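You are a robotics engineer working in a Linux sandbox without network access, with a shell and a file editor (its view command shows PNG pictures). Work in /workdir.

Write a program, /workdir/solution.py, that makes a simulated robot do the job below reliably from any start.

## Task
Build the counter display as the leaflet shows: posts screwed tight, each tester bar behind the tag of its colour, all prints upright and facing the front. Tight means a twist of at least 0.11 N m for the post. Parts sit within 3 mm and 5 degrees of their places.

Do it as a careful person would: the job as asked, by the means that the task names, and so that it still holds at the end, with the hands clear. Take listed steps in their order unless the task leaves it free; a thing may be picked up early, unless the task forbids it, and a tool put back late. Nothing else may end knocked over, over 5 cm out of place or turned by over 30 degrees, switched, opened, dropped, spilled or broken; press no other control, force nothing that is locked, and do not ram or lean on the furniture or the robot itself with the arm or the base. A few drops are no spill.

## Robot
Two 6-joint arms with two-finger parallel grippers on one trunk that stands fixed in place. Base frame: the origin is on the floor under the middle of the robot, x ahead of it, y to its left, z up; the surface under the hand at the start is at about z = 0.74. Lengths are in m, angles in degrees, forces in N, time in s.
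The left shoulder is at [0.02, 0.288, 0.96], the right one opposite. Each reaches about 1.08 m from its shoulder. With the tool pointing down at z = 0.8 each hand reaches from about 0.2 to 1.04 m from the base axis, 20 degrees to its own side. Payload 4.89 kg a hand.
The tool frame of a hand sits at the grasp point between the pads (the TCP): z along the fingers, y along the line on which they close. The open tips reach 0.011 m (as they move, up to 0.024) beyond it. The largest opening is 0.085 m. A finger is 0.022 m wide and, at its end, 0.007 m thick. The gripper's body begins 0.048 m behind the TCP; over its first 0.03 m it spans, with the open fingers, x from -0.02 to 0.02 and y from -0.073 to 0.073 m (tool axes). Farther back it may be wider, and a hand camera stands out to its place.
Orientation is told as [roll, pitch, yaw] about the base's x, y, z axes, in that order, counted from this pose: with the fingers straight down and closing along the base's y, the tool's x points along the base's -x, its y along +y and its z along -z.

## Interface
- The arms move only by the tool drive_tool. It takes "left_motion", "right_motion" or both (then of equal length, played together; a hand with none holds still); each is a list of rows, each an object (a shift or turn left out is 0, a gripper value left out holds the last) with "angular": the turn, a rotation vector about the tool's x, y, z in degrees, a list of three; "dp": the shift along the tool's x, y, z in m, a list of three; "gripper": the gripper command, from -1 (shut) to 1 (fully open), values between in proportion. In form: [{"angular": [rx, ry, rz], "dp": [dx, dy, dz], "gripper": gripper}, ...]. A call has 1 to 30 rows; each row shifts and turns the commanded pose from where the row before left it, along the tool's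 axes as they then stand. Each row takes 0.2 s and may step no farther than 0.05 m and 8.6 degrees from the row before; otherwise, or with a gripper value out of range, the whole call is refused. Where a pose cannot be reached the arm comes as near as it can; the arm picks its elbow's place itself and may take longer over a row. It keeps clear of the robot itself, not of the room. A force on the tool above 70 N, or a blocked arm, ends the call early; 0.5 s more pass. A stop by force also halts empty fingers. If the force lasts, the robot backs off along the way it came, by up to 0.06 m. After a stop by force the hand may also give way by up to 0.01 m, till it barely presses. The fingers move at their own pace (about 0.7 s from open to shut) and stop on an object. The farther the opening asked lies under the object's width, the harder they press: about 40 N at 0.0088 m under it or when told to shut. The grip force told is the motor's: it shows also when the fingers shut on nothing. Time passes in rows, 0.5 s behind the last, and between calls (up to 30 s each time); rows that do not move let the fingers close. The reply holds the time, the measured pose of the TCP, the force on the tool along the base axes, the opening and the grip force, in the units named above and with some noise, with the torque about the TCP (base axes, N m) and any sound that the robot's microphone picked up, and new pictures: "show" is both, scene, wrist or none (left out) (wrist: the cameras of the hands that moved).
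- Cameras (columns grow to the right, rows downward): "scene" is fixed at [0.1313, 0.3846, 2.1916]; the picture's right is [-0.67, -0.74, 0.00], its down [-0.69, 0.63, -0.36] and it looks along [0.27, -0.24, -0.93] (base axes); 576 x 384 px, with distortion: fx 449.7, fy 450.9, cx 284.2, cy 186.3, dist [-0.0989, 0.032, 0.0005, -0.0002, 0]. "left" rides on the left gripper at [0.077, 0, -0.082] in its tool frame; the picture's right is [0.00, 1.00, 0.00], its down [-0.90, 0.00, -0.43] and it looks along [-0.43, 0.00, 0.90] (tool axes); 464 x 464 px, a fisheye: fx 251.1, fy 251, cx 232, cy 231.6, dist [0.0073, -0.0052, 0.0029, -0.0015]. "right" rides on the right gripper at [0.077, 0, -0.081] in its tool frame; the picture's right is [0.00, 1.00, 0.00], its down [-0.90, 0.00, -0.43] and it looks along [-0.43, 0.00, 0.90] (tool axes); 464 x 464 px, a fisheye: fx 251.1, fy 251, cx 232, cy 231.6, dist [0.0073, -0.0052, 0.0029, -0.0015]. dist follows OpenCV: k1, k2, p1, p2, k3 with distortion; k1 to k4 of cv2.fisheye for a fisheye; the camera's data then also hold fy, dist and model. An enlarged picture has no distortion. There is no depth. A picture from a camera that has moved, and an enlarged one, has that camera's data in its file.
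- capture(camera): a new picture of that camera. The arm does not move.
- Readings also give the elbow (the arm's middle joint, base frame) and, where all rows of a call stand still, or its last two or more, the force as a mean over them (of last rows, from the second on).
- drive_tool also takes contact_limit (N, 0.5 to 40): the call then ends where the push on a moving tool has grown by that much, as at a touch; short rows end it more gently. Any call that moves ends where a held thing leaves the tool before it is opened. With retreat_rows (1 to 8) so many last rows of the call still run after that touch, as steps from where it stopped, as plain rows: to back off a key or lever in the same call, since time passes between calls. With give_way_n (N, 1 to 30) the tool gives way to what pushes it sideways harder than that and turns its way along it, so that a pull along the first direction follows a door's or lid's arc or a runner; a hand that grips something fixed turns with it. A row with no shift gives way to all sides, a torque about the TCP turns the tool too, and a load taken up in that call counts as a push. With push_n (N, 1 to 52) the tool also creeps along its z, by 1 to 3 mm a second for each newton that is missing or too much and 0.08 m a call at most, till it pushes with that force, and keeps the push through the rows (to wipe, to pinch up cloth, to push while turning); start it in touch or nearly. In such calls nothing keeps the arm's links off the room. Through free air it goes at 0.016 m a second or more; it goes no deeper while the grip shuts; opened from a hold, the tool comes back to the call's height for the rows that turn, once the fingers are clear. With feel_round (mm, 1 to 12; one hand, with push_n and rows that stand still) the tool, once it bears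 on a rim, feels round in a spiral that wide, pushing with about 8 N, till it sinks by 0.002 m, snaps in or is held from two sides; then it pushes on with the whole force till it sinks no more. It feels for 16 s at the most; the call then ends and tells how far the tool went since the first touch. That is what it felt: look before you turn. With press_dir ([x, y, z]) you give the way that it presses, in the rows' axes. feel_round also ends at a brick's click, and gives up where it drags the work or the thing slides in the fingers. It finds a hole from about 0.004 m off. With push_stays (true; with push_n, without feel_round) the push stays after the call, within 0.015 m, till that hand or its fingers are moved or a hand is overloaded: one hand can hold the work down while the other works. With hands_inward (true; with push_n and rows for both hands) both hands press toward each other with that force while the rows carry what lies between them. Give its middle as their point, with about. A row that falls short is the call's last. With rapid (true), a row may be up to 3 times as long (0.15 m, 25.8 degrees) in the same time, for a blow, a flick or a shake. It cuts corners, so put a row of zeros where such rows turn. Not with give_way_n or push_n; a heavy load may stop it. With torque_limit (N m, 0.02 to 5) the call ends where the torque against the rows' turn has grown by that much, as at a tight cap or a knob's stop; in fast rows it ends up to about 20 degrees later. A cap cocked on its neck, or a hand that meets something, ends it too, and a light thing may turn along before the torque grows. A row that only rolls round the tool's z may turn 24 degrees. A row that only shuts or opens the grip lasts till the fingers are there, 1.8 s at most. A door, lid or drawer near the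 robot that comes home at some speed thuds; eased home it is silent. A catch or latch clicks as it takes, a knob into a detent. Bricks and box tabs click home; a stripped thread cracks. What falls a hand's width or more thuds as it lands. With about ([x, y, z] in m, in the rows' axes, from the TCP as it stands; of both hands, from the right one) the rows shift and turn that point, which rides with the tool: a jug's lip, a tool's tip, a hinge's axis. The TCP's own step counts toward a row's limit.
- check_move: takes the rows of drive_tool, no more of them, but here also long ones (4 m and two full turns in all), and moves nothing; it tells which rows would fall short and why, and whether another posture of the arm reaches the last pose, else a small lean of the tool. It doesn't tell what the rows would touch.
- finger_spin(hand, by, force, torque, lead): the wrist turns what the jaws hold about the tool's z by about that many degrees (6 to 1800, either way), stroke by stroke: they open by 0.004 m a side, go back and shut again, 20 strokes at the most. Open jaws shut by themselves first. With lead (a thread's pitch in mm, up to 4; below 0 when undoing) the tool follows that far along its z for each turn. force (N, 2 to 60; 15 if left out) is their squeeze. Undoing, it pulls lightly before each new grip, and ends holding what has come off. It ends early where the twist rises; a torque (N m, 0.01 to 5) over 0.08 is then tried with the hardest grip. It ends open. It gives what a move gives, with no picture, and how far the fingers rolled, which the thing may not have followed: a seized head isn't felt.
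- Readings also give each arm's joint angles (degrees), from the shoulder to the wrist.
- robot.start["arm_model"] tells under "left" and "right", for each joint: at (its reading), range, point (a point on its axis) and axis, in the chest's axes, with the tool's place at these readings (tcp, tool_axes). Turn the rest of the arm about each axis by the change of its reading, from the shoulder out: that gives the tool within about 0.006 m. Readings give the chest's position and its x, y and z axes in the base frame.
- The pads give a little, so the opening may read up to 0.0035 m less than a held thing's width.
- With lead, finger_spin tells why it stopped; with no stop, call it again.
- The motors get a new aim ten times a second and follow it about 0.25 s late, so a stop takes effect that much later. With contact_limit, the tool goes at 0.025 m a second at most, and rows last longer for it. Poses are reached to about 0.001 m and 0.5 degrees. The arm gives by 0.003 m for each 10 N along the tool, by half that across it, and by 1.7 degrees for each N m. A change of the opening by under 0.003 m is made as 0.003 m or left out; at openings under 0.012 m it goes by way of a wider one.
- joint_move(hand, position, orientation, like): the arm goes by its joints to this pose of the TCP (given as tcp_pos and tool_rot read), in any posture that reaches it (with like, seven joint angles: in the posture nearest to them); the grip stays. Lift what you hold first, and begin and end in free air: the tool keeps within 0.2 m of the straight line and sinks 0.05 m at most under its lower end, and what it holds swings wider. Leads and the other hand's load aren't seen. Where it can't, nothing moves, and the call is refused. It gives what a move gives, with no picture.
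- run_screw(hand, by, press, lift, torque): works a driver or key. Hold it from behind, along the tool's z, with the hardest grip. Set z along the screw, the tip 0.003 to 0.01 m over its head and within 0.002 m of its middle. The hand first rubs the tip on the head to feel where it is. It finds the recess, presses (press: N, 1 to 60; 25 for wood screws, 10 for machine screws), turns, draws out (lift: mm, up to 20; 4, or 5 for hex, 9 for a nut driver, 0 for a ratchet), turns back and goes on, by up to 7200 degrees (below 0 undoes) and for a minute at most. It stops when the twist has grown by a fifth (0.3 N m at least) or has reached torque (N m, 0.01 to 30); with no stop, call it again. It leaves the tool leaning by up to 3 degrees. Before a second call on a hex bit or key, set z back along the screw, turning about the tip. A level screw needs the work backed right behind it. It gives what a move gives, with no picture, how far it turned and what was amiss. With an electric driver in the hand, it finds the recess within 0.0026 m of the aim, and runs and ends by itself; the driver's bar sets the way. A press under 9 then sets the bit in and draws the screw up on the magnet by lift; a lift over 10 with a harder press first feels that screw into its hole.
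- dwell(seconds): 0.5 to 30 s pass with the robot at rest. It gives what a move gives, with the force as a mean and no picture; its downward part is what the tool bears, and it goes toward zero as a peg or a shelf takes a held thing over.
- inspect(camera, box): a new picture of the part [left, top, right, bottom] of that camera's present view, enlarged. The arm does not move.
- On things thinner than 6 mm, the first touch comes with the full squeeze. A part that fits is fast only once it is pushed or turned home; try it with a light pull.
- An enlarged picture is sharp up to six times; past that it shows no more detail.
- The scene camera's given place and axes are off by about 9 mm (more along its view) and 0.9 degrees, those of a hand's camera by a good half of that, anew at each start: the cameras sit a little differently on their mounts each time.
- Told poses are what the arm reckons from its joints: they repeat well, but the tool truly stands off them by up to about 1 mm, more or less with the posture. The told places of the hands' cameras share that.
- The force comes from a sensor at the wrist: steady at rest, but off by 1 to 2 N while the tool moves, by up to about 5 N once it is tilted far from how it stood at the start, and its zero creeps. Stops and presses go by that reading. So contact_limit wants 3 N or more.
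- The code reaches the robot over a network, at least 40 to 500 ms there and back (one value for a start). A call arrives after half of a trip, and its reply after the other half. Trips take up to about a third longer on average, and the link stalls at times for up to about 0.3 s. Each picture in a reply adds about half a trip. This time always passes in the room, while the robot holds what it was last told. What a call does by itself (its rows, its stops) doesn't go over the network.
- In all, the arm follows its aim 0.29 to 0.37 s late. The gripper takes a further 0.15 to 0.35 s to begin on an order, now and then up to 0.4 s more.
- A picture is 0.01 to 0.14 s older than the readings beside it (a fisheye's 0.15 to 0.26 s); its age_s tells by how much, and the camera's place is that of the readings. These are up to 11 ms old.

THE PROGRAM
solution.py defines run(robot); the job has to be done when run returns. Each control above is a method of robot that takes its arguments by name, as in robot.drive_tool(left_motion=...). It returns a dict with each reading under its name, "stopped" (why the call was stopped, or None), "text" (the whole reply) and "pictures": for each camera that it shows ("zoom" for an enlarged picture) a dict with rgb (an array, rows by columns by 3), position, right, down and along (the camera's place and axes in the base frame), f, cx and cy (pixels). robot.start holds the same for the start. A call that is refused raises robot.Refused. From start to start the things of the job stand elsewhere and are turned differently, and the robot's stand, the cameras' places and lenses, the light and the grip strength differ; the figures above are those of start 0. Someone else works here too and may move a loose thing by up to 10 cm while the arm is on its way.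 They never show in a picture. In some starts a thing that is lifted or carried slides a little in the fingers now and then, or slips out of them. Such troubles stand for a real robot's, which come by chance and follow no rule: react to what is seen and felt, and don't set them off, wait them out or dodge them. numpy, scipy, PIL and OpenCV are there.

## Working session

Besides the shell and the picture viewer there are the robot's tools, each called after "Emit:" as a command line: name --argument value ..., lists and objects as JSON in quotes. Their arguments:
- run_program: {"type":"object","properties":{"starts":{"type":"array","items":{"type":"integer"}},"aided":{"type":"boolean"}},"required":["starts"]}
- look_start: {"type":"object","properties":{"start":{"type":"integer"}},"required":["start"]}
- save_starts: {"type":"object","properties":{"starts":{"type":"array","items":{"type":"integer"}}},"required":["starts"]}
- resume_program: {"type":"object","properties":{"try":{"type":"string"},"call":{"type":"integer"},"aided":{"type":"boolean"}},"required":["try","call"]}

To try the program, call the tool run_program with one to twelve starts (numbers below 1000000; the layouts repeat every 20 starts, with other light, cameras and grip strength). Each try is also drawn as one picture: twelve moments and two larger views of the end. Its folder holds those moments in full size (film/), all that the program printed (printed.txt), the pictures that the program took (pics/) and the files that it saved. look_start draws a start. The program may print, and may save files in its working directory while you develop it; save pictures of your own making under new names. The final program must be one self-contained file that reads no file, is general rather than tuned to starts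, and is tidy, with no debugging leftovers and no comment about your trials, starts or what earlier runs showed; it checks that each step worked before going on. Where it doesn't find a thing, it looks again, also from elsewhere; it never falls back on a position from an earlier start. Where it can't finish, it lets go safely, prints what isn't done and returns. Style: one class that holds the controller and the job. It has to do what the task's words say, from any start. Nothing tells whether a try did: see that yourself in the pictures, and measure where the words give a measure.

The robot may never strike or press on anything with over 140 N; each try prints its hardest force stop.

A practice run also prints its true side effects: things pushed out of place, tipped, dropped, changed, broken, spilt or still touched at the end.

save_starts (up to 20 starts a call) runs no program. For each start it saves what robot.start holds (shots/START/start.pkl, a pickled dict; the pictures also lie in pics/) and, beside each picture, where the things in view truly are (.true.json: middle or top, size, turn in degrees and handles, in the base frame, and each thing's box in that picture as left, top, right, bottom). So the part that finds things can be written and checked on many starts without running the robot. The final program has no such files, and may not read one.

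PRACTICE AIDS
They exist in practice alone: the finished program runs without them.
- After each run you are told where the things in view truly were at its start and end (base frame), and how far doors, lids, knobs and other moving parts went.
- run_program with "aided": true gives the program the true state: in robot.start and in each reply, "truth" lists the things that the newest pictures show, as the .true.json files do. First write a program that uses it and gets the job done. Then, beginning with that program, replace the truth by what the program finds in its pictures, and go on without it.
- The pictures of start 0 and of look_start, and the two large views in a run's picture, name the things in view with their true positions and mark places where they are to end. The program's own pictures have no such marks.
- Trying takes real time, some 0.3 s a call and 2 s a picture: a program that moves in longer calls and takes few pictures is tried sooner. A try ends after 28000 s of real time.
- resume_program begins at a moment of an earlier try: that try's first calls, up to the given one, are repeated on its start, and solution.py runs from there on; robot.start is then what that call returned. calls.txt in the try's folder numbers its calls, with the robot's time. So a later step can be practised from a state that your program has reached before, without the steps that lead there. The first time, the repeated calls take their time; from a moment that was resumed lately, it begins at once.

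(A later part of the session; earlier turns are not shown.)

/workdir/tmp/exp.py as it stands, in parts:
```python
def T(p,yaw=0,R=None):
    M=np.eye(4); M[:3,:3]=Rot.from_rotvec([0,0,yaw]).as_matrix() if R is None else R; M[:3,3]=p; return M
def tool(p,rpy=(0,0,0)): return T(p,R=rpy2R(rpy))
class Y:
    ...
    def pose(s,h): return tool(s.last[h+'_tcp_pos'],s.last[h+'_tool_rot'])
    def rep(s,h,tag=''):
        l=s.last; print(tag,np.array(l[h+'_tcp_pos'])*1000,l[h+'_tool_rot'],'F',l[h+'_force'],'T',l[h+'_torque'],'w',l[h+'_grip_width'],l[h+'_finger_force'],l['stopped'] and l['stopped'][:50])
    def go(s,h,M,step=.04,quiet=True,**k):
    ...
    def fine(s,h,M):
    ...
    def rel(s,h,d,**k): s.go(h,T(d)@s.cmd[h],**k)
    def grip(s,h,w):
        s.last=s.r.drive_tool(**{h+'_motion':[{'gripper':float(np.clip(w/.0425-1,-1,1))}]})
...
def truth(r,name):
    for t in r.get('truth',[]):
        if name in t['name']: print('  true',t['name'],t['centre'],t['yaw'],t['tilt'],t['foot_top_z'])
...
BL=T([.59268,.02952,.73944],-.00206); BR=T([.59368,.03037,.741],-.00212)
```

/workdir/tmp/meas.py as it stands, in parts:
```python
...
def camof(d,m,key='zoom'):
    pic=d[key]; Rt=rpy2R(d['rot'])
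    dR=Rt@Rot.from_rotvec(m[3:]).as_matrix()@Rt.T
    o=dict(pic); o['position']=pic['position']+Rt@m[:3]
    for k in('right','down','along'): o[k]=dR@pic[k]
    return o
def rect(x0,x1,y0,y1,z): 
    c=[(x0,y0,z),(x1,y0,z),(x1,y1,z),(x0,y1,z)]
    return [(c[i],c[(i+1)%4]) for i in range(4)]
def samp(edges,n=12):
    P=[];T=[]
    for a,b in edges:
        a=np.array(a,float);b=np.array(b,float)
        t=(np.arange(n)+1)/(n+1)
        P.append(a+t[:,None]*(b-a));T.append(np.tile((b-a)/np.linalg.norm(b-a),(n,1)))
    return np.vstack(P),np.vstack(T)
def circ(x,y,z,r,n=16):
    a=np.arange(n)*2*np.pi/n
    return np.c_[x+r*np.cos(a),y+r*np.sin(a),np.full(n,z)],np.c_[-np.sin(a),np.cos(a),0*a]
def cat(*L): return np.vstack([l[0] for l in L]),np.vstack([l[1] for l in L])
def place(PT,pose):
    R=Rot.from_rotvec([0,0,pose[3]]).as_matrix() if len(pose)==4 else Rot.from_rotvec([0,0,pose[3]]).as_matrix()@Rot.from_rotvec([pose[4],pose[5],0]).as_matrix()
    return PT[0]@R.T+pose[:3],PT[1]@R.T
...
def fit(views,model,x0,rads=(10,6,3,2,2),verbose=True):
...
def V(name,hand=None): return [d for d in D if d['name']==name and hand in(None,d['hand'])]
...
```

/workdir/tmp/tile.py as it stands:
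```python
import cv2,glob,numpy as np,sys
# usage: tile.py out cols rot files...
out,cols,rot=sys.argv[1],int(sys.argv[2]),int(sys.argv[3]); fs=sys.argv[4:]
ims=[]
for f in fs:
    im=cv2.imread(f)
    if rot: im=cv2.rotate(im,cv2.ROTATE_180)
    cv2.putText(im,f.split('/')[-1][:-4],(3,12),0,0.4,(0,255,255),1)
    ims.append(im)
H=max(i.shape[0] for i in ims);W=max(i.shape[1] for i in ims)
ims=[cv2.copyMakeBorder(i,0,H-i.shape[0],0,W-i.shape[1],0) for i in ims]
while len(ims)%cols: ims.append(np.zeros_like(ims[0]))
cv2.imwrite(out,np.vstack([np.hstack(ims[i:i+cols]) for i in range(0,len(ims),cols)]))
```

Emit:
run_program --starts '[0]' --aided true

```text
start 0: the program ran to its end; ended at 204 s after 73 calls; force stops 0; side effects: none; picture: runs/011_start0/film.png
truly, at the start (base frame, m): stepped cheek middle [0.558, 0.281, 0.801], turned -91.0 degrees; stepped cheek middle [0.557, 0.234, 0.801], turned -91.0 degrees; display shelf middle [0.512, 0.472, 0.757], turned -176.0 degrees; tester soap bar middle [0.501, -0.224, 0.78], turned -89.0 degrees; scent tag middle [0.614, -0.324, 0.763], turned -89.0 degrees; tester soap bar middle [0.613, -0.223, 0.78], turned -89.0 degrees; scent tag middle [0.502, -0.325, 0.763], turned -89.0 degrees; display shelf middle [0.56, 0.355, 0.757], turned -1.0 degrees; tester soap bar middle [0.557, -0.224, 0.78], turned -89.0 degrees; scent tag middle [0.446, -0.326, 0.763], turned -89.0 degrees; tester soap bar middle [0.445, -0.225, 0.78], turned -89.0 degrees; scent tag middle [0.558, -0.325, 0.763], turned -89.0 degrees; header sign middle [0.787, -0.341, 0.785], turned -102.0 degrees; post middle [0.462, -0.393, 0.851], turned 91.0 degrees; post middle [0.542, -0.392, 0.851], turned 91.0 degrees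; display base middle [0.593, 0.03, 0.756], turned -90.0 degrees
truly, at the end (base frame, m): stepped cheek middle [0.571, 0.166, 0.797], turned -90.0 degrees; stepped cheek middle [0.571, -0.106, 0.797], turned -90.0 degrees; display shelf middle [0.512, 0.472, 0.757], turned -176.0 degrees; tester soap bar middle [0.501, -0.224, 0.78], turned -89.0 degrees; scent tag middle [0.614, -0.324, 0.763], turned -89.0 degrees; tester soap bar middle [0.613, -0.223, 0.78], turned -89.0 degrees; scent tag middle [0.502, -0.325, 0.763], turned -89.0 degrees; display shelf middle [0.56, 0.355, 0.757], turned -1.0 degrees; tester soap bar middle [0.557, -0.224, 0.78], turned -89.0 degrees; scent tag middle [0.446, -0.326, 0.763], turned -89.0 degrees; tester soap bar middle [0.445, -0.225, 0.78], turned -89.0 degrees; scent tag middle [0.558, -0.325, 0.763], turned -89.0 degrees; header sign middle [0.787, -0.341, 0.785], turned -102.0 degrees; post middle [0.462, -0.393, 0.851], turned 91.0 degrees; post middle [0.675, -0.08, 0.861], turned -36.0 degrees; display base middle [0.593, 0.03, 0.756], turned -90.0 degrees
 [ 543.2 -392.2  927.6] [0.0, 0.0, 0.0] F [-0.4, 0.1, 0.6] T [-0.01, -0.06, 0.01] w 0.0505 0.0 None
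grip [ 543.2 -392.3  927.8] [0.0, 0.0, 0.0] F [-0.4, 0.0, 0.7] T [0.0, -0.06, 0.01] w 0.0219 39.8 None
go [ 542.5 -392.1 1067.5] [0.0, 0.0, 0.0] F [-0.8, 0.3, -1.1] T [-0.03, -0.13, 0.0] w 0.0219 39.7 None
fine 0 [-0.25  0.1   0.  ] [ 0.    0.1  -0.12]
go [675.4 -79.9 943. ] [0.0, -0.1, 0.0] F [-0.5, 0.6, -2.0] T [-0.12, -0.1, 0.0] w 0.0219 39.8 stopped in row 9 (right hand): the force on the to
height 6.000000000000005
spin [675.3 -80.  945.8] [0.2, -0.3, -0.3] F [-0.4, 0.3, 0.3] T [-0.02, -0.05, 0.01] w 0.0324 0.1 None
clock: 136.2
left_tcp_pos: [0.4998, 0.3488, 1.0506]
left_tool_rot: [0.3, -0.1, -0.1]
left_force: [0.7, 0.1, 0.7]
left_mean force: [0.72, 0.17, 0.55]
left_torque: [-0.02, 0.1, 0.0]
left_grip_width: 0.0259
left_finger_force: 0.1
left_joint angles: [-8.2, -7.7, 0.0, 110.8, 103.3, 90.3, -8.2]
left_elbow: [0.0039, 0.405, 1.381]
right_tcp_pos: [0.6753, -0.08, 0.9458]
right_tool_rot: [0.2, -0.3, -0.3]
ri
height 8.80000000000003
  true post [0.462, -0.393, 0.851] 91.0 0 [0.748, 0.954]
  true post [0.675, -0.08, 0.864] 91.0 0 [0.761, 0.967]
spin [674.6 -80.  944.2] [-0.4, -0.6, -0.7] F [-0.7, 0.2, -0.1] T [-0.03, -0.11, 0.02] w 0.0324 0.2 None
clock: 187.7
left_tcp_pos: [0.4998, 0.3488, 1.0505]
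left_tool_rot: [0.3, -0.1, -0.1]
left_force: [0.9, -0.1, 0.5]
left_mean force: [0.79, 0.06, 0.33]
left_torque: [0.0, 0.11, 0.01]
left_grip_width: 0.0259
left_finger_force: 0.0
left_joint angles: [-8.2, -7.7, 0.0, 110.8, 103.3, 90.3, -8.2]
left_elbow: [0.0039, 0.405, 1.381]
right_tcp_pos: [0.6746, -0.08, 0.9442]
right_tool_rot: [-0.4, -0.6, -0.7]

height 7.200000000000095
  true post [0.462, -0.393, 0.851] 91.0 0 [0.748, 0.954]
  true post [0.675, -0.08, 0.862] 92.0 0 [0.759, 0.965]
spin [674.9 -79.9 943.9] [0.3, 0.0, -127.2] F [-0.9, 0.6, 0.0] T [-0.09, -0.12, -0.01] w 0.0324 0.0 the twist at the wrist rose to the torque asked fo
clock: 203.8
left_tcp_pos: [0.4998, 0.3488, 1.0505]
left_tool_rot: [0.3, -0.1, -0.1]
left_force: [0.9, 0.0, 0.4]
left_mean force: [0.78, 0.07, 0.34]
left_torque: [-0.01, 0.13, 0.0]
left_grip_width: 0.0259
left_finger_force: 0.1
left_joint angles: [-8.2, -7.7, 0.0, 110.8, 103.3, 90.3, -8.2]
left_elbow: [0.0039, 0.405, 1.381]
right_tcp_pos: [0.6749, -0.0799, 0.9439]
right_tool_rot: [0.3, 0.0, -127.2
height 6.900000000000017
  true post [0.462, -0.393, 0.851] 91.0 0 [0.748, 0.954]
  true post [0.675, -0.08, 0.861] -36.0 0 [0.758, 0.964]
```

```bash
cd /workdir && grep -v '^left_\|^right_\|^ri$' runs/011_start0/printed.txt | cut -c1-170 | head -32; cat runs/011_start0/calls.txt | tail -12 | cut -c1-700; python3 tmp/tile.py tmp/a.png 3 1 runs/011_start0/pics/*zoom.png
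```

```text
fine 0 [ 0.07 -0.21  0.15] [-0.1   0.1   0.12]
go [578.6 233.2 835.3] [0.1, -0.1, -1.7] F [0.5, 0.5, 0.1] T [-0.07, 0.07, 0.02] w 0.0257 0.1 None
grip [578.5 233.2 835.3] [0.1, -0.1, -1.6] F [0.5, 0.4, 0.3] T [-0.05, 0.07, 0.03] w 0.01 39.4 None
go [578.5 233.2 955.2] [0.1, 0.0, -1.7] F [-0.2, 0.2, -0.5] T [-0.05, -0.03, 0.0] w 0.01 39.9 None
fine 3 [-0.3   0.72 -0.26] [-0.   -0.1  -0.02]
go [ 592.6 -106.4  831.4] [0.0, 0.0, -0.1] F [0.4, -0.3, 1.0] T [0.09, -0.02, 0.03] w 0.01 40.3 stopped in row 12 (left hand): the force on the to
depth 12.039999999999939
go [ 592.7 -106.5  831.4] [0.1, 0.0, -0.1] F [0.4, -0.2, 1.1] T [0.12, -0.06, 0.03] w 0.01 39.8 stopped in row 10 (left hand): the force on the to
depth 12.039999999999939
  true stepped cheek [0.558, 0.281, 0.801] -91.0 0 [0.75, 0.852]
  true stepped cheek [0.571, -0.106, 0.797] -90.0 0 [0.746, 0.848]
fine 1 [ 0.06 -0.12  0.45] [0.   0.   0.12]
go [579.8 280.1 835.1] [0.0, 0.0, -1.7] F [0.0, 0.1, 0.7] T [-0.02, -0.01, 0.0] w 0.0259 0.1 None
grip [579.8 280.1 835.1] [0.0, 0.0, -1.7] F [0.0, 0.1, 0.5] T [0.0, -0.02, 0.01] w 0.01 40.0 None
go [579.2 280.4 955.1] [0.0, 0.0, -1.7] F [0.2, 0.2, -0.7] T [-0.03, 0.02, 0.0] w 0.01 39.7 None
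fine 3 [ 0.16  0.12 -0.26] [ 0.3  -0.   -0.12]
go [593.1 166.  831. ] [-0.3, 0.0, 0.0] F [0.4, 1.1, 0.9] T [-0.14, 0.01, 0.01] w 0.01 39.8 stopped in row 11 (left hand): the force on the to
depth 12.440000000000007
go [593.3 166.  831. ] [-0.3, 0.0, 0.0] F [0.2, 1.3, 1.6] T [-0.11, -0.02, 0.03] w 0.01 39.4 stopped in row 9 (left hand): the force on the too
depth 12.440000000000007
  true stepped cheek [0.571, 0.166, 0.797] -90.0 0 [0.746, 0.848]
  true stepped cheek [0.571, -0.106, 0.797] -90.0 0 [0.746, 0.848]
fine 3 [-0.23  0.5  -0.2 ] [0. 0. 0.]
go [ 543.2 -392.2  927.6] [0.0, 0.0, 0.0] F [-0.4, 0.1, 0.6] T [-0.01, -0.06, 0.01] w 0.0505 0.0 None
grip [ 543.2 -392.3  927.8] [0.0, 0.0, 0.0] F [-0.4, 0.0, 0.7] T [0.0, -0.06, 0.01] w 0.0219 39.8 None
go [ 542.5 -392.1 1067.5] [0.0, 0.0, 0.0] F [-0.8, 0.3, -1.1] T [-0.03, -0.13, 0.0] w 0.0219 39.7 None
fine 0 [-0.25  0.1   0.  ] [ 0.    0.1  -0.12]
go [675.4 -79.9 943. ] [0.0, -0.1, 0.0] F [-0.5, 0.6, -2.0] T [-0.12, -0.1, 0.0] w 0.0219 39.8 stopped in row 9 (right hand): the force on the to
height 6.000000000000005
spin [675.3 -80.  945.8] [0.2, -0.3, -0.3] F [-0.4, 0.3, 0.3] T [-0.02, -0.05, 0.01] w 0.0324 0.1 None
clock: 136.2
height 8.80000000000003
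62 77.9 s inspect
63 80.7 s drive_tool
64 82.2 s drive_tool
65 83.2 s drive_tool
66 83.3 s inspect
67 85.8 s drive_tool
68 136.2 s finger_spin
69 136.4 s capture
70 187.7 s finger_spin
71 187.8 s capture
72 203.8 s finger_spin
73 204.0 s capture
```

View /workdir/tmp/a.png

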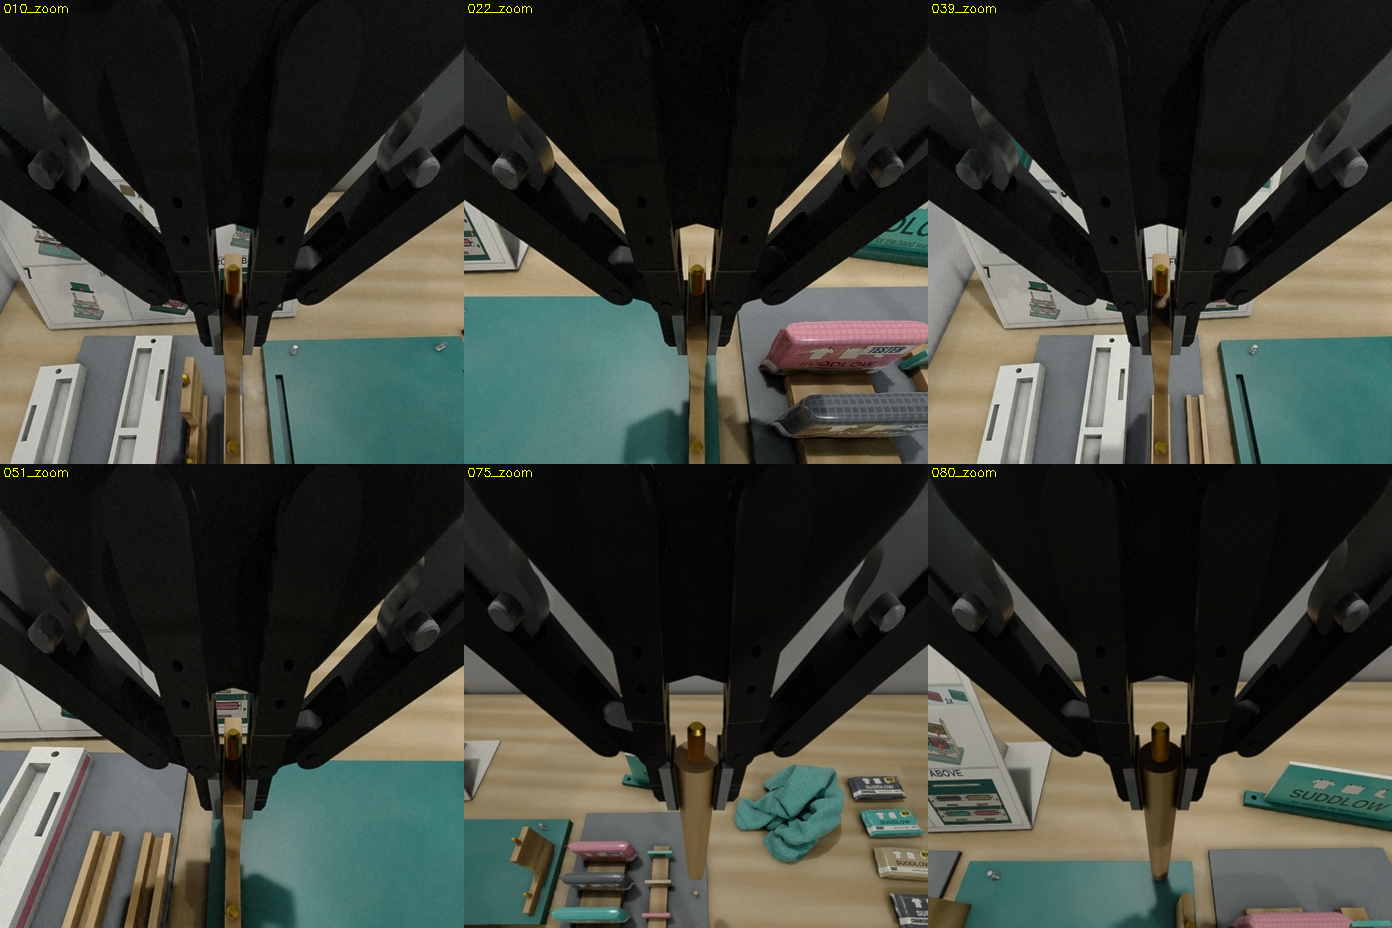

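```bash
cd /workdir && cat > tmp/m9.py <<'E'
from meas import *
M={h:v[:6] for h,v in pickle.load(open('tmp/mount0.pkl','rb')).items()}
C=lambda d:camof(d,M[d['hand']])
def shelf(x,d):
    E=samp(rect(-.028,.028,-.146,.146,0),14)
    for s in(1,-1): E=cat(E,samp(rect(-.0004,.0222,s*.0046,s*.1235,0)+rect(-.0235,-.0167,s*.0405,s*.0875,0),6),circ(0,s*.136,0,.0039))
    return (C(d),)+place(E,x[:6])
print(fit(V('shelf'),shelf,[.5117,.4715,.7655,np.radians(-86),0,0],(4,3,2,2))*1000)
for p in([.446,-.326],[.502,-.325],[.558,-.325],[.614,-.324]):
    print(fit(V('goods')+V('post')[:1],lambda x,d:(C(d),)+place(samp(rect(-x[4],x[4],-x[5],x[5],0),8),x[:4]),[p[0]+.0007,p[1]+.0004,.778,.017,.003,.023],(3,2,1.5,1.5))*1000)
E
python3 tmp/m9.py
```

```text
n 536 med 0.149 inl 1.0
[  512.26   471.55   765.85 -1505.25     0.29     1.35]
n 130 med 0.173 inl 0.9
[ 447.04 -325.74  778.85   13.89    2.76   22.62]
n 134 med 0.103 inl 0.95
[ 503.21 -325.25  778.01   15.61    2.9    22.78]
n 134 med 0.141 inl 0.96
[ 559.11 -324.47  778.13   14.4     2.87   22.72]
n 134 med 0.133 inl 0.94
[ 615.14 -323.81  778.26   12.91    2.82   22.67]
```

```bash
cd /workdir && cat tmp/lib.py tmp/exp.py > solution.py; cat >> solution.py <<'E'
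def run(robot):
    y=Y(robot); h='right'
    y.grip(h,.05); y.rel(h,[0,0,.08]); y.go(h,tool([.6,-.2,1.06]))
    P=T([.46251,-.39276,.7494]); G=tool([0,0,.19-.012])
    y.go(h,T([0,0,.12])@P@G); y.fine(h,T([0,0,.05])@P@G); y.rel(h,[0,0,-.05])
    y.grip(h,0); y.rel(h,[0,0,.1]); y.go(h,tool([.5,.14,1.03]))
    D=BR@T([.082,.110,.018])
    y.go(h,T([0,0,.1])@D@G); y.fine(h,T([0,0,.02])@D@G)
    y.rel(h,[0,0,-.025],step=.002,contact_limit=4,quiet=False)
    print('height',(y.pose(h)[2,3]-(D@G)[2,3])*1000)
    for i in range(3):
        y.last=robot.finger_spin(hand=h,by=1800,lead=1.25,torque=.18); y.rep(h,'spin'); print(y.last['stopped'],y.last['text'].split('chest axes')[-1][:400],list(y.last)); print('height',(y.pose(h)[2,3]-(D@G)[2,3])*1000)
        truth(robot.capture(camera=h),'post')
        if y.last['stopped']: break
    y.cmd[h]=y.pose(h); y.grip(h,.05); y.rel(h,[0,0,.08]); y.go(h,tool([.55,-.35,1.06]))
    h='left'
    for S,(x,z) in((T([.55945,.35461,.7476],1.54756),(-.058,.034)),(T([.51226,.47155,.7478],-1.50525),(.013,.094))):
        y.grip(h,.072); G=tool([0,0,.023],(0,0,-90 if x<0 else 90))
        y.go(h,T([0,0,.25])@S@G); y.fine(h,T([0,0,.04])@S@G); y.rel(h,[0,0,-.04],contact_limit=5)
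        y.grip(h,0); y.rep(h,'grip'); y.rel(h,[0,0,.25]); 
        D=BL@T([x,0,z])
        y.go(h,T([0,0,.24-z+.02])@D@G); y.fine(h,T([0,0,.02])@D@G); robot.capture(camera=h)
        y.rel(h,[0,0,-.025],step=.002,contact_limit=5,quiet=False)
        print('height',(y.pose(h)[2,3]-(D@G)[2,3])*1000)
        y.grip(h,.066); y.rel(h,[0,0,.2]); truth(robot.capture(camera=h),'shelf')
    y.go(h,tool([.5,.35,1.05]))
E
```

```text
(no output)
```

Emit:
resume_program --try "011_start0" --call 73 --aided true

```text
start 0: the program ran to its end; ended at 421 s after 72 calls; force stops 0; side effects: none; picture: runs/012_start0/film.png
truly, at the start (base frame, m): stepped cheek middle [0.558, 0.281, 0.801], turned -91.0 degrees; stepped cheek middle [0.557, 0.234, 0.801], turned -91.0 degrees; display shelf middle [0.512, 0.472, 0.757], turned -176.0 degrees; tester soap bar middle [0.501, -0.224, 0.78], turned -89.0 degrees; scent tag middle [0.614, -0.324, 0.763], turned -89.0 degrees; tester soap bar middle [0.613, -0.223, 0.78], turned -89.0 degrees; scent tag middle [0.502, -0.325, 0.763], turned -89.0 degrees; display shelf middle [0.56, 0.355, 0.757], turned -1.0 degrees; tester soap bar middle [0.557, -0.224, 0.78], turned -89.0 degrees; scent tag middle [0.446, -0.326, 0.763], turned -89.0 degrees; tester soap bar middle [0.445, -0.225, 0.78], turned -89.0 degrees; scent tag middle [0.558, -0.325, 0.763], turned -89.0 degrees; header sign middle [0.787, -0.341, 0.785], turned -102.0 degrees; post middle [0.462, -0.393, 0.851], turned 91.0 degrees; post middle [0.542, -0.392, 0.851], turned 91.0 degrees; display base middle [0.593, 0.03, 0.756], turned -90.0 degrees
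truly, at the end (base frame, m): stepped cheek middle [0.572, 0.166, 0.797], turned -90.0 degrees; stepped cheek middle [0.57, -0.106, 0.797], turned -90.0 degrees; display shelf middle [0.606, 0.03, 0.843], turned -90.0 degrees; tester soap bar middle [0.501, -0.224, 0.78], turned -89.0 degrees; scent tag middle [0.614, -0.324, 0.763], turned -89.0 degrees; tester soap bar middle [0.613, -0.223, 0.78], turned -89.0 degrees; scent tag middle [0.502, -0.325, 0.763], turned -89.0 degrees; display shelf middle [0.534, 0.03, 0.783], turned -90.0 degrees; tester soap bar middle [0.557, -0.224, 0.78], turned -89.0 degrees; scent tag middle [0.446, -0.326, 0.763], turned -89.0 degrees; tester soap bar middle [0.445, -0.225, 0.78], turned -89.0 degrees; scent tag middle [0.558, -0.325, 0.763], turned -89.0 degrees; header sign middle [0.787, -0.341, 0.785], turned -102.0 degrees; post middle [0.676, 0.14, 0.861], turned 96.0 degrees; post middle [0.675, -0.08, 0.861], turned -36.0 degrees; shelf board middle [0.56, 0.349, 0.75], turned -91.0 degrees
 1020.0
strokes: 7 ['stopped', 'text', 'clock', 'left_tcp_pos', 'left_tool_rot', 'left_force', 'left_mean force', 'left_torque', 'left_grip_width', 'left_finger_force', 'left_joint angles', 'left_elbow', 'right_tcp_pos', 'right_tool_rot', 'right_force', 'right_mean force', 'right_torque', 'right_grip_width', 'right_finger_force', 'right_joint angles', 'right_elbow', 'chest position', 'chest axes', 'fingers rolled', 'strokes', 'truth', 'pictures']
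height 3.7000000000000366
  true post [0.676, 0.14, 0.863] 152.0 0 [0.76, 0.966]
  true post [0.675, -0.08, 0.861] -36.0 0 [0.758, 0.964]
spin [675.9 140.2 939.5] [0.0, 0.2, 56.1] F [-0.4, 0.2, 0.5] T [-0.02, -0.07, 0.02] w 0.0324 0.0 the twist at the wrist rose to the torque asked fo
the twist at the wrist rose to the torque asked for : [[1.0, 0.0, 0.0], [0.0, 1.0, 0.0], [0.0, 0.0, 1.0]]
fingers rolled: 409.0
strokes: 5
stopped: the twist at the wrist rose to the torque asked for ['stopped', 'text', 'clock', 'left_tcp_pos', 'left_tool_rot', 'left_force', 'left_mean force', 'left_torque', 'left_grip_width', 'left_finger_force', 'left_joint angles', 'left_elbow', 'right_tcp_pos', 'right_tool_rot', 'right_force', 'right_mean force', 'right_torque', 'right_grip_width', 'right_finger_force', 'right_joint angles', 'right_elbow', 'chest position', 'chest axes', 'fingers rolled', 'strokes', 'truth', 'pictures']
height 2.5000000000000577
  true post [0.676, 0.14, 0.861] 96.0 0 [0.758, 0.964]
  true post [0.675, -0.08, 0.861] -36.0 0 [0.758, 0.964]
fine 0 [ 0.15 -0.19  0.7 ] [ 0.1  -0.2  -0.13]
grip [559.4 354.7 770.3] [0.0, 0.1, -1.2] F [-0.2, -0.2, 0.9] T [0.02, -0.06, 0.02] w 0.0559 39.3 None
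fine 2 [0.08 0.04 0.14] [-0.2   0.1  -0.22]
go [534.3  29.9 796.1] [0.1, 0.1, -89.9] F [-0.1, 0.6, 1.4] T [-0.09, 0.04, 0.01] w 0.0559 40.0 stopped in row 13 (left hand): the force on the to
height -0.34000000000000696
  true display shelf [0.512, 0.472, 0.757] -176.0 0 [0.748, 0.766]
  true display shelf [0.535, 0.03, 0.783] -90.0 0 [0.774, 0.792]
fine 3 [-0.54 -0.05  0.6 ] [ 0.31 -0.08  0.26]
grip [511.8 471.3 770.1] [-0.3, 0.1, 3.4] F [0.9, 0.2, 0.9] T [0.0, 0.24, 0.01] w 0.0559 39.0 None
fine 1 [-0.02  0.19 -0.46] [0.3  0.1  0.28]
go [606.1  29.2 856.3] [0.0, 0.1, 89.6] F [0.1, -0.2, 0.7] T [0.14, 0.01, -0.01] w 0.0559 39.1 stopped in row 13 (left hand): the force on the to
height -0.140000000000029
  true display shelf [0.606, 0.03, 0.843] -90.0 0 [0.834, 0.852]
  true display shelf [0.534, 0.03, 0.783] -90.0 0 [0.774, 0.792]
```

```bash
cd /workdir && tail -1 runs/012_start0/calls.txt; cat tmp/lib.py tmp/exp.py > solution.py; cat >> solution.py <<'E'
def run(robot):
    y=Y(robot); h='right'
    tags=dict(char=(447.04,-325.74),rose=(503.21,-325.25),oat=(559.11,-324.47),mint=(615.14,-323.81))
    bars=dict(oat=(445.8,-224.8),mint=(501.8,-224.1),char=(557.8,-223.4),rose=(613.8,-222.7))
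    plan=dict(mint=(-.058,.064,.052),rose=(-.058,-.064,.052),char=(.0135,.064,.112),oat=(.0135,-.064,.112))
    for kind,src,G,dx,op in(('tag',tags,tool([0,0,.039],(0,0,90)),-.0201,.018),('bar',bars,tool([0,0,.061+.006],(0,0,90)),.0109,.032)):
      for c,(x,yy,z) in plan.items():
        S=T([src[c][0]/1000,src[c][1]/1000,.7512],.0135); y.grip(h,op)
        y.go(h,T([0,0,.2])@S@G); y.go(h,T([0,0,.04])@S@G); y.rel(h,[0,0,-.04],contact_limit=5)
        y.grip(h,0); y.rep(h,kind+' '+c); y.rel(h,[0,0,.2]); 
        D=BR@T([x+dx,yy,z])
        y.go(h,T([0,0,.21-z])@D@G); y.fine(h,T([0,0,.004])@D@G); robot.capture(camera=h)
        y.rel(h,[0,0,-.025],step=.002,contact_limit=4,quiet=False)
        print('height',(y.pose(h)[2,3]-(D@G)[2,3])*1000)
        y.grip(h,op-.006); y.rel(h,[0,0,.22-z]); t=robot.capture(camera=h)
      truth(t,kind)
    S=T([.78812,-.34108,.741],-.2109); G=tool([0,0,.091-.005],(0,0,90)); y.grip(h,.03)
    y.go(h,T([0,0,.16])@S@G); y.go(h,T([0,0,.04])@S@G); y.rel(h,[0,0,-.04],contact_limit=5)
    y.grip(h,0); y.rep(h,'header'); y.rel(h,[0,0,.1]);  robot.capture(camera=h)
    D=BR@T([.082,0,.208]); y.go(h,T([0,-.3,.04])@D@G); y.go(h,T([0,0,.04])@D@G); y.fine(h,T([0,0,.02])@D@G); robot.capture(camera=h)
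    y.rel(h,[0,0,-.025],step=.002,contact_limit=4,quiet=False)
    print('height',(y.pose(h)[2,3]-(D@G)[2,3])*1000)
    y.grip(h,.03); y.rel(h,[0,0,.04]); y.go(h,tool([.5,0,1.08])); truth(robot.capture(camera=h),'header')
E
```

```text
145 420.6 s drive_tool
```

Emit:
resume_program --try "012_start0" --call 145 --aided true

```text
start 0: the program ran to its end; ended at 656 s after 161 calls; force stops 0; side effects: none; picture: runs/013_start0/film.png
truly, at the start (base frame, m): stepped cheek middle [0.558, 0.281, 0.801], turned -91.0 degrees; stepped cheek middle [0.557, 0.234, 0.801], turned -91.0 degrees; display shelf middle [0.512, 0.472, 0.757], turned -176.0 degrees; tester soap bar middle [0.501, -0.224, 0.78], turned -89.0 degrees; scent tag middle [0.614, -0.324, 0.763], turned -89.0 degrees; tester soap bar middle [0.613, -0.223, 0.78], turned -89.0 degrees; scent tag middle [0.502, -0.325, 0.763], turned -89.0 degrees; display shelf middle [0.56, 0.355, 0.757], turned -1.0 degrees; tester soap bar middle [0.557, -0.224, 0.78], turned -89.0 degrees; scent tag middle [0.446, -0.326, 0.763], turned -89.0 degrees; tester soap bar middle [0.445, -0.225, 0.78], turned -89.0 degrees; scent tag middle [0.558, -0.325, 0.763], turned -89.0 degrees; header sign middle [0.787, -0.341, 0.785], turned -102.0 degrees; post middle [0.462, -0.393, 0.851], turned 91.0 degrees; post middle [0.542, -0.392, 0.851], turned 91.0 degrees; display base middle [0.593, 0.03, 0.756], turned -90.0 degrees
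truly, at the end (base frame, m): stepped cheek middle [0.572, 0.166, 0.797], turned -90.0 degrees; stepped cheek middle [0.57, -0.106, 0.797], turned -90.0 degrees; display shelf middle [0.607, 0.03, 0.843], turned -90.0 degrees; tester soap bar middle [0.546, 0.094, 0.81], turned -90.0 degrees; scent tag middle [0.515, 0.094, 0.794], turned -90.0 degrees; tester soap bar middle [0.546, -0.034, 0.81], turned -90.0 degrees; scent tag middle [0.514, -0.035, 0.794], turned -90.0 degrees; display shelf middle [0.535, 0.03, 0.783], turned -90.0 degrees; tester soap bar middle [0.618, 0.093, 0.87], turned -90.0 degrees; scent tag middle [0.587, 0.094, 0.854], turned -90.0 degrees; tester soap bar middle [0.619, -0.034, 0.87], turned -90.0 degrees; scent tag middle [0.587, -0.034, 0.854], turned -90.0 degrees; header sign middle [0.676, 0.031, 0.994], turned -90.0 degrees; post middle [0.676, 0.14, 0.861], turned 96.0 degrees; post middle [0.675, -0.08, 0.861], turned -36.0 degrees; shelf board middle [0.56, 0.349, 0.75], turned -91.0 degrees
5] T [-0.04, -0.15, 0.02] w 0.0059 38.3 None
fine 3 [-0.36  0.48  0.  ] [0.5  0.2  0.38]
go [586.7 -34.  892.8] [-0.2, 0.5, 89.5] F [-0.7, 0.9, -0.3] T [-0.14, -0.12, -0.01] w 0.0059 38.7 stopped in row 4 (right hand): the force on the to
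height 0.8000000000000229
  true scent tag [0.514, 0.094, 0.794] -90.0 0 [0.781, 0.808]
  true scent tag [0.514, -0.035, 0.794] -90.0 0 [0.781, 0.808]
  true scent tag [0.587, 0.094, 0.854] -90.0 0 [0.841, 0.868]
  true scent tag [0.587, -0.034, 0.854] -90.0 0 [0.841, 0.868]
bar mint [ 502.3 -224.6  817.9] [0.3, -0.1, 91.0] F [-0.3, 0.9, 0.3] T [-0.13, -0.03, 0.0] w 0.0213 39.5 None
fine 0 [ 0.22 -0.13 -0.9 ] [-0.3  -0.2  -0.12]
go [546.5  94.6 847.8] [0.2, -0.2, 90.1] F [-0.8, 0.5, 0.5] T [-0.16, -0.16, 0.0] w 0.0208 40.1 stopped in row 12 (right hand): the force on the t
height -12.199999999999878
bar rose [ 613.  -223.1  818. ] [-0.3, -0.2, 90.6] F [-0.7, 0.7, 0.3] T [-0.12, -0.12, 0.02] w 0.0208 39.6 None
fine 0 [-0.16  0.07 -0.  ] [0.   0.   0.28]
go [546.3 -33.6 848.2] [0.0, -0.1, 89.6] F [-1.6, 0.4, 0.6] T [0.0, -0.17, 0.04] w 0.0208 39.7 stopped in row 11 (right hand): the force on the t
height -11.799999999999923
bar char [ 558.  -223.   818.6] [-0.1, 0.3, 91.1] F [-0.7, 1.1, 0.5] T [-0.17, -0.19, 0.01] w 0.0213 40.1 None
fine 3 [ 0.52 -0.58  0.2 ] [ 0.2   0.2  -0.22]
go [618.7  95.1 916.1] [-0.4, 0.0, 90.1] F [-0.9, 0.4, -0.9] T [-0.05, -0.15, 0.0] w 0.0208 40.1 stopped in row 7 (right hand): the force on the to
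height -3.8999999999999035
bar oat [ 444.2 -225.   820.6] [0.2, -0.1, 90.6] F [-0.5, 1.2, 0.8] T [-0.17, -0.13, 0.01] w 0.0213 40.0 None
fine 3 [0.34 0.22 0.7 ] [-0.1  -0.1  -0.12]
go [617.9 -34.  910.5] [0.1, -0.1, 90.0] F [-1.0, 0.2, 1.4] T [-0.06, -0.16, 0.01] w 0.0213 39.8 stopped in row 9 (right hand): the force on the to
height -9.499999999999954
  true tester soap bar [0.546, 0.094, 0.81] -90.0 90 [0.78, 0.841]
  true tester soap bar [0.546, -0.034, 0.81] -90.0 90 [0.78, 0.841]
  true tester soap bar [0.618, 0.093, 0.87] -90.0 90 [0.84, 0.901]
  true tester soap bar [0.619, -0.034, 0.87] -90.0 90 [0.84, 0.901]
header [ 786.4 -342.1  827.6] [0.1, 0.2, 77.7] F [-1.0, 0.8, 1.0] T [-0.08, -0.18, 0.0] w 0.0059 38.9 None
fine 0 [-0.12  0.1   0.  ] [ 0.2  -0.1  -0.02]
go [ 676.    29.6 1035.9] [0.1, 0.2, 89.9] F [-1.1, 0.6, 1.4] T [-0.12, -0.16, 0.01] w 0.0059 38.5 stopped in row 13 (right hand): the force on the t
height 0.9000000000001229
  true header sign [0.676, 0.031, 0.994] -90.0 0 [0.948, 1.039]
```

```bash
cd /workdir && cut -c1-170 runs/013_start0/printed.txt | head -18; ls runs/013_start0/pics/*.png | wc -l; python3 tmp/tile.py tmp/a.png 4 1 $(ls runs/013_start0/pics/*right.png | tail -20 | awk 'NR==2||NR==3||NR==6||NR==10||NR==11||NR==12||NR==14||NR==16||NR==17||NR>=18')
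```

```text
tag mint [ 615.4 -324.   790.3] [0.2, -0.1, 90.7] F [-0.4, 0.8, 0.7] T [-0.1, -0.07, -0.01] w 0.0059 38.2 None
fine 2 [-0.28  0.04  0.  ] [0.   0.   0.28]
go [515.6  95.1 831.9] [0.0, 0.0, 89.7] F [-1.2, 0.3, 1.3] T [-0.06, -0.1, 0.01] w 0.0059 38.6 stopped in row 5 (right hand): the force on the to
height -0.09999999999998899
tag rose [ 503.6 -325.6  790.1] [0.0, -0.1, 91.1] F [-3.3, 0.2, 1.0] T [-0.04, -0.02, -0.03] w 0.0059 39.1 None
fine 2 [ 0.14 -0.06  0.2 ] [-0.   -0.1  -0.22]
go [515.1 -33.4 831.1] [0.1, 0.1, 90.1] F [-1.0, 0.6, 1.6] T [-0.1, -0.07, -0.02] w 0.0059 38.6 stopped in row 5 (right hand): the force on the to
height -0.9000000000000119
tag char [ 446.8 -325.8  790. ] [-0.2, 0.0, 90.6] F [-0.8, 0.7, 1.1] T [-0.11, -0.14, 0.01] w 0.0059 38.0 None
fine 3 [ 0.32 -0.12 -0.2 ] [-0.3   0.   -0.22]
go [587.1  94.7 890.9] [0.0, -0.3, 90.1] F [-0.7, 0.4, 0.1] T [-0.06, -0.11, 0.0] w 0.0059 37.7 stopped in row 6 (right hand): the force on the to
height -1.0999999999999899
tag oat [ 558.3 -325.1  792. ] [-0.1, 0.2, 90.6] F [0.4, 0.2, 1.5] T [-0.04, -0.15, 0.02] w 0.0059 38.3 None
fine 3 [-0.36  0.48  0.  ] [0.5  0.2  0.38]
go [586.7 -34.  892.8] [-0.2, 0.5, 89.5] F [-0.7, 0.9, -0.3] T [-0.14, -0.12, -0.01] w 0.0059 38.7 stopped in row 4 (right hand): the force on the to
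height 0.8000000000000229
  true scent tag [0.514, 0.094, 0.794] -90.0 0 [0.781, 0.808]
  true scent tag [0.514, -0.035, 0.794] -90.0 0 [0.781, 0.808]
19
```

View /workdir/tmp/a.png

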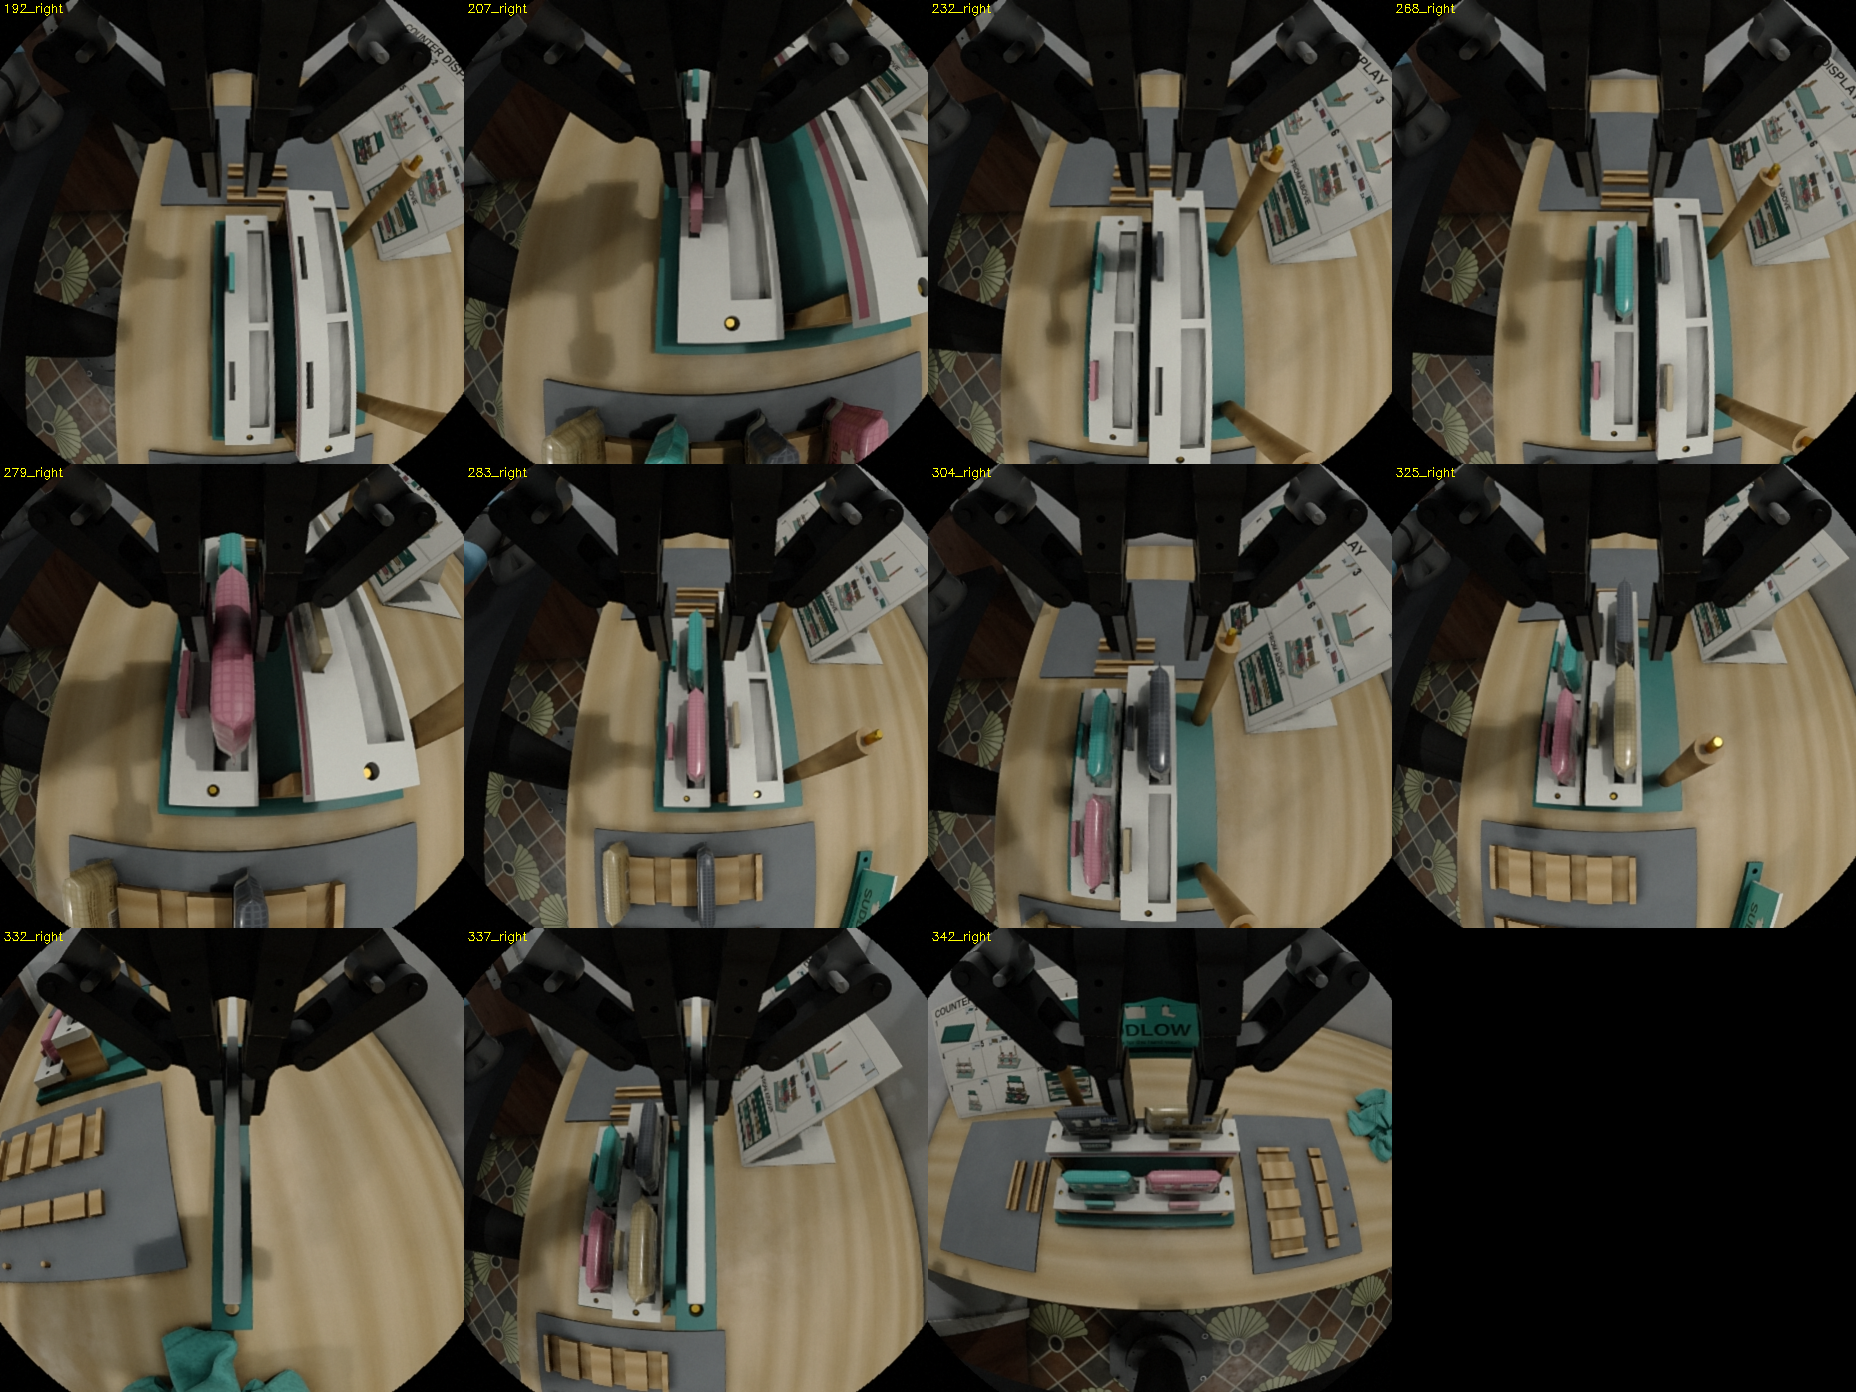

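```bash
cd /workdir && cat tmp/lib.py tmp/exp.py > solution.py; cat >> solution.py <<'E'
def run(robot):
    y=Y(robot); h='right'
    tags=dict(char=(447.04,-325.74),rose=(503.21,-325.25),oat=(559.11,-324.47),mint=(615.14,-323.81))
    bars=dict(oat=(445.8,-224.8),mint=(501.8,-224.1),char=(557.8,-223.4),rose=(613.8,-222.7))
    plan=dict(mint=(-.058,.064,.052),rose=(-.058,-.064,.052),char=(.014,.064,.112),oat=(.014,-.064,.112))
    offs=dict(mint=(0,0),rose=(.0015,0),char=(-.001,.0015),oat=(0,-.002))
    for kind,src,G,dx,op in(('tag',tags,tool([0,0,.039],(0,0,90)),-.0201,.018),('bar',bars,tool([0,0,.061+.006],(0,0,90)),.0109,.032)):
      for c,(x,yy,z) in list(plan.items())[:4 if kind=='tag' else 2]:
        S=T([src[c][0]/1000,src[c][1]/1000,.7512],.0135); y.grip(h,op)
        y.go(h,T([0,0,.2])@S@G); y.go(h,T([0,0,.04])@S@G); y.rel(h,[0,0,-.04],contact_limit=5)
        y.grip(h,0); g=np.linalg.inv(S)@y.pose(h); y.rel(h,[0,0,.2]); 
        D=BR@T([x+dx,yy,z]); E=T(list(offs[c])+[0])
        y.go(h,T([0,0,.21-z])@D@g); y.go(h,T([0,0,.004])@E@D@g)
        err=lambda:(y.pose(h)[:3,3]-(D@g)[:3,3])*1000
        print(kind,c,'hover',err())
        y.rel(h,[0,0,-.025],step=.002,contact_limit=4); print(' touch',err(),y.last['stopped'])
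        if err()[2]>-9:
            t=y.last['clock']
            y.last=robot.drive_tool(right_motion=[{}]*3,push_n=8,feel_round=3); print(' feel',err(),y.last['clock']-t,y.last['stopped'],y.last['text'].split('chest axes')[-1][55:400],y.last['right_force']); y.cmd[h]=y.pose(h)
        y.grip(h,op-.006); y.rel(h,[0,0,.22-z]); t=robot.capture(camera=h)
      truth(t,kind)
    truth(t,'base')
E
sed -i 's/if not quiet or s.last\[.stopped.\]: s.rep/if not quiet: s.rep/' solution.py
```

```text
(no output)
```

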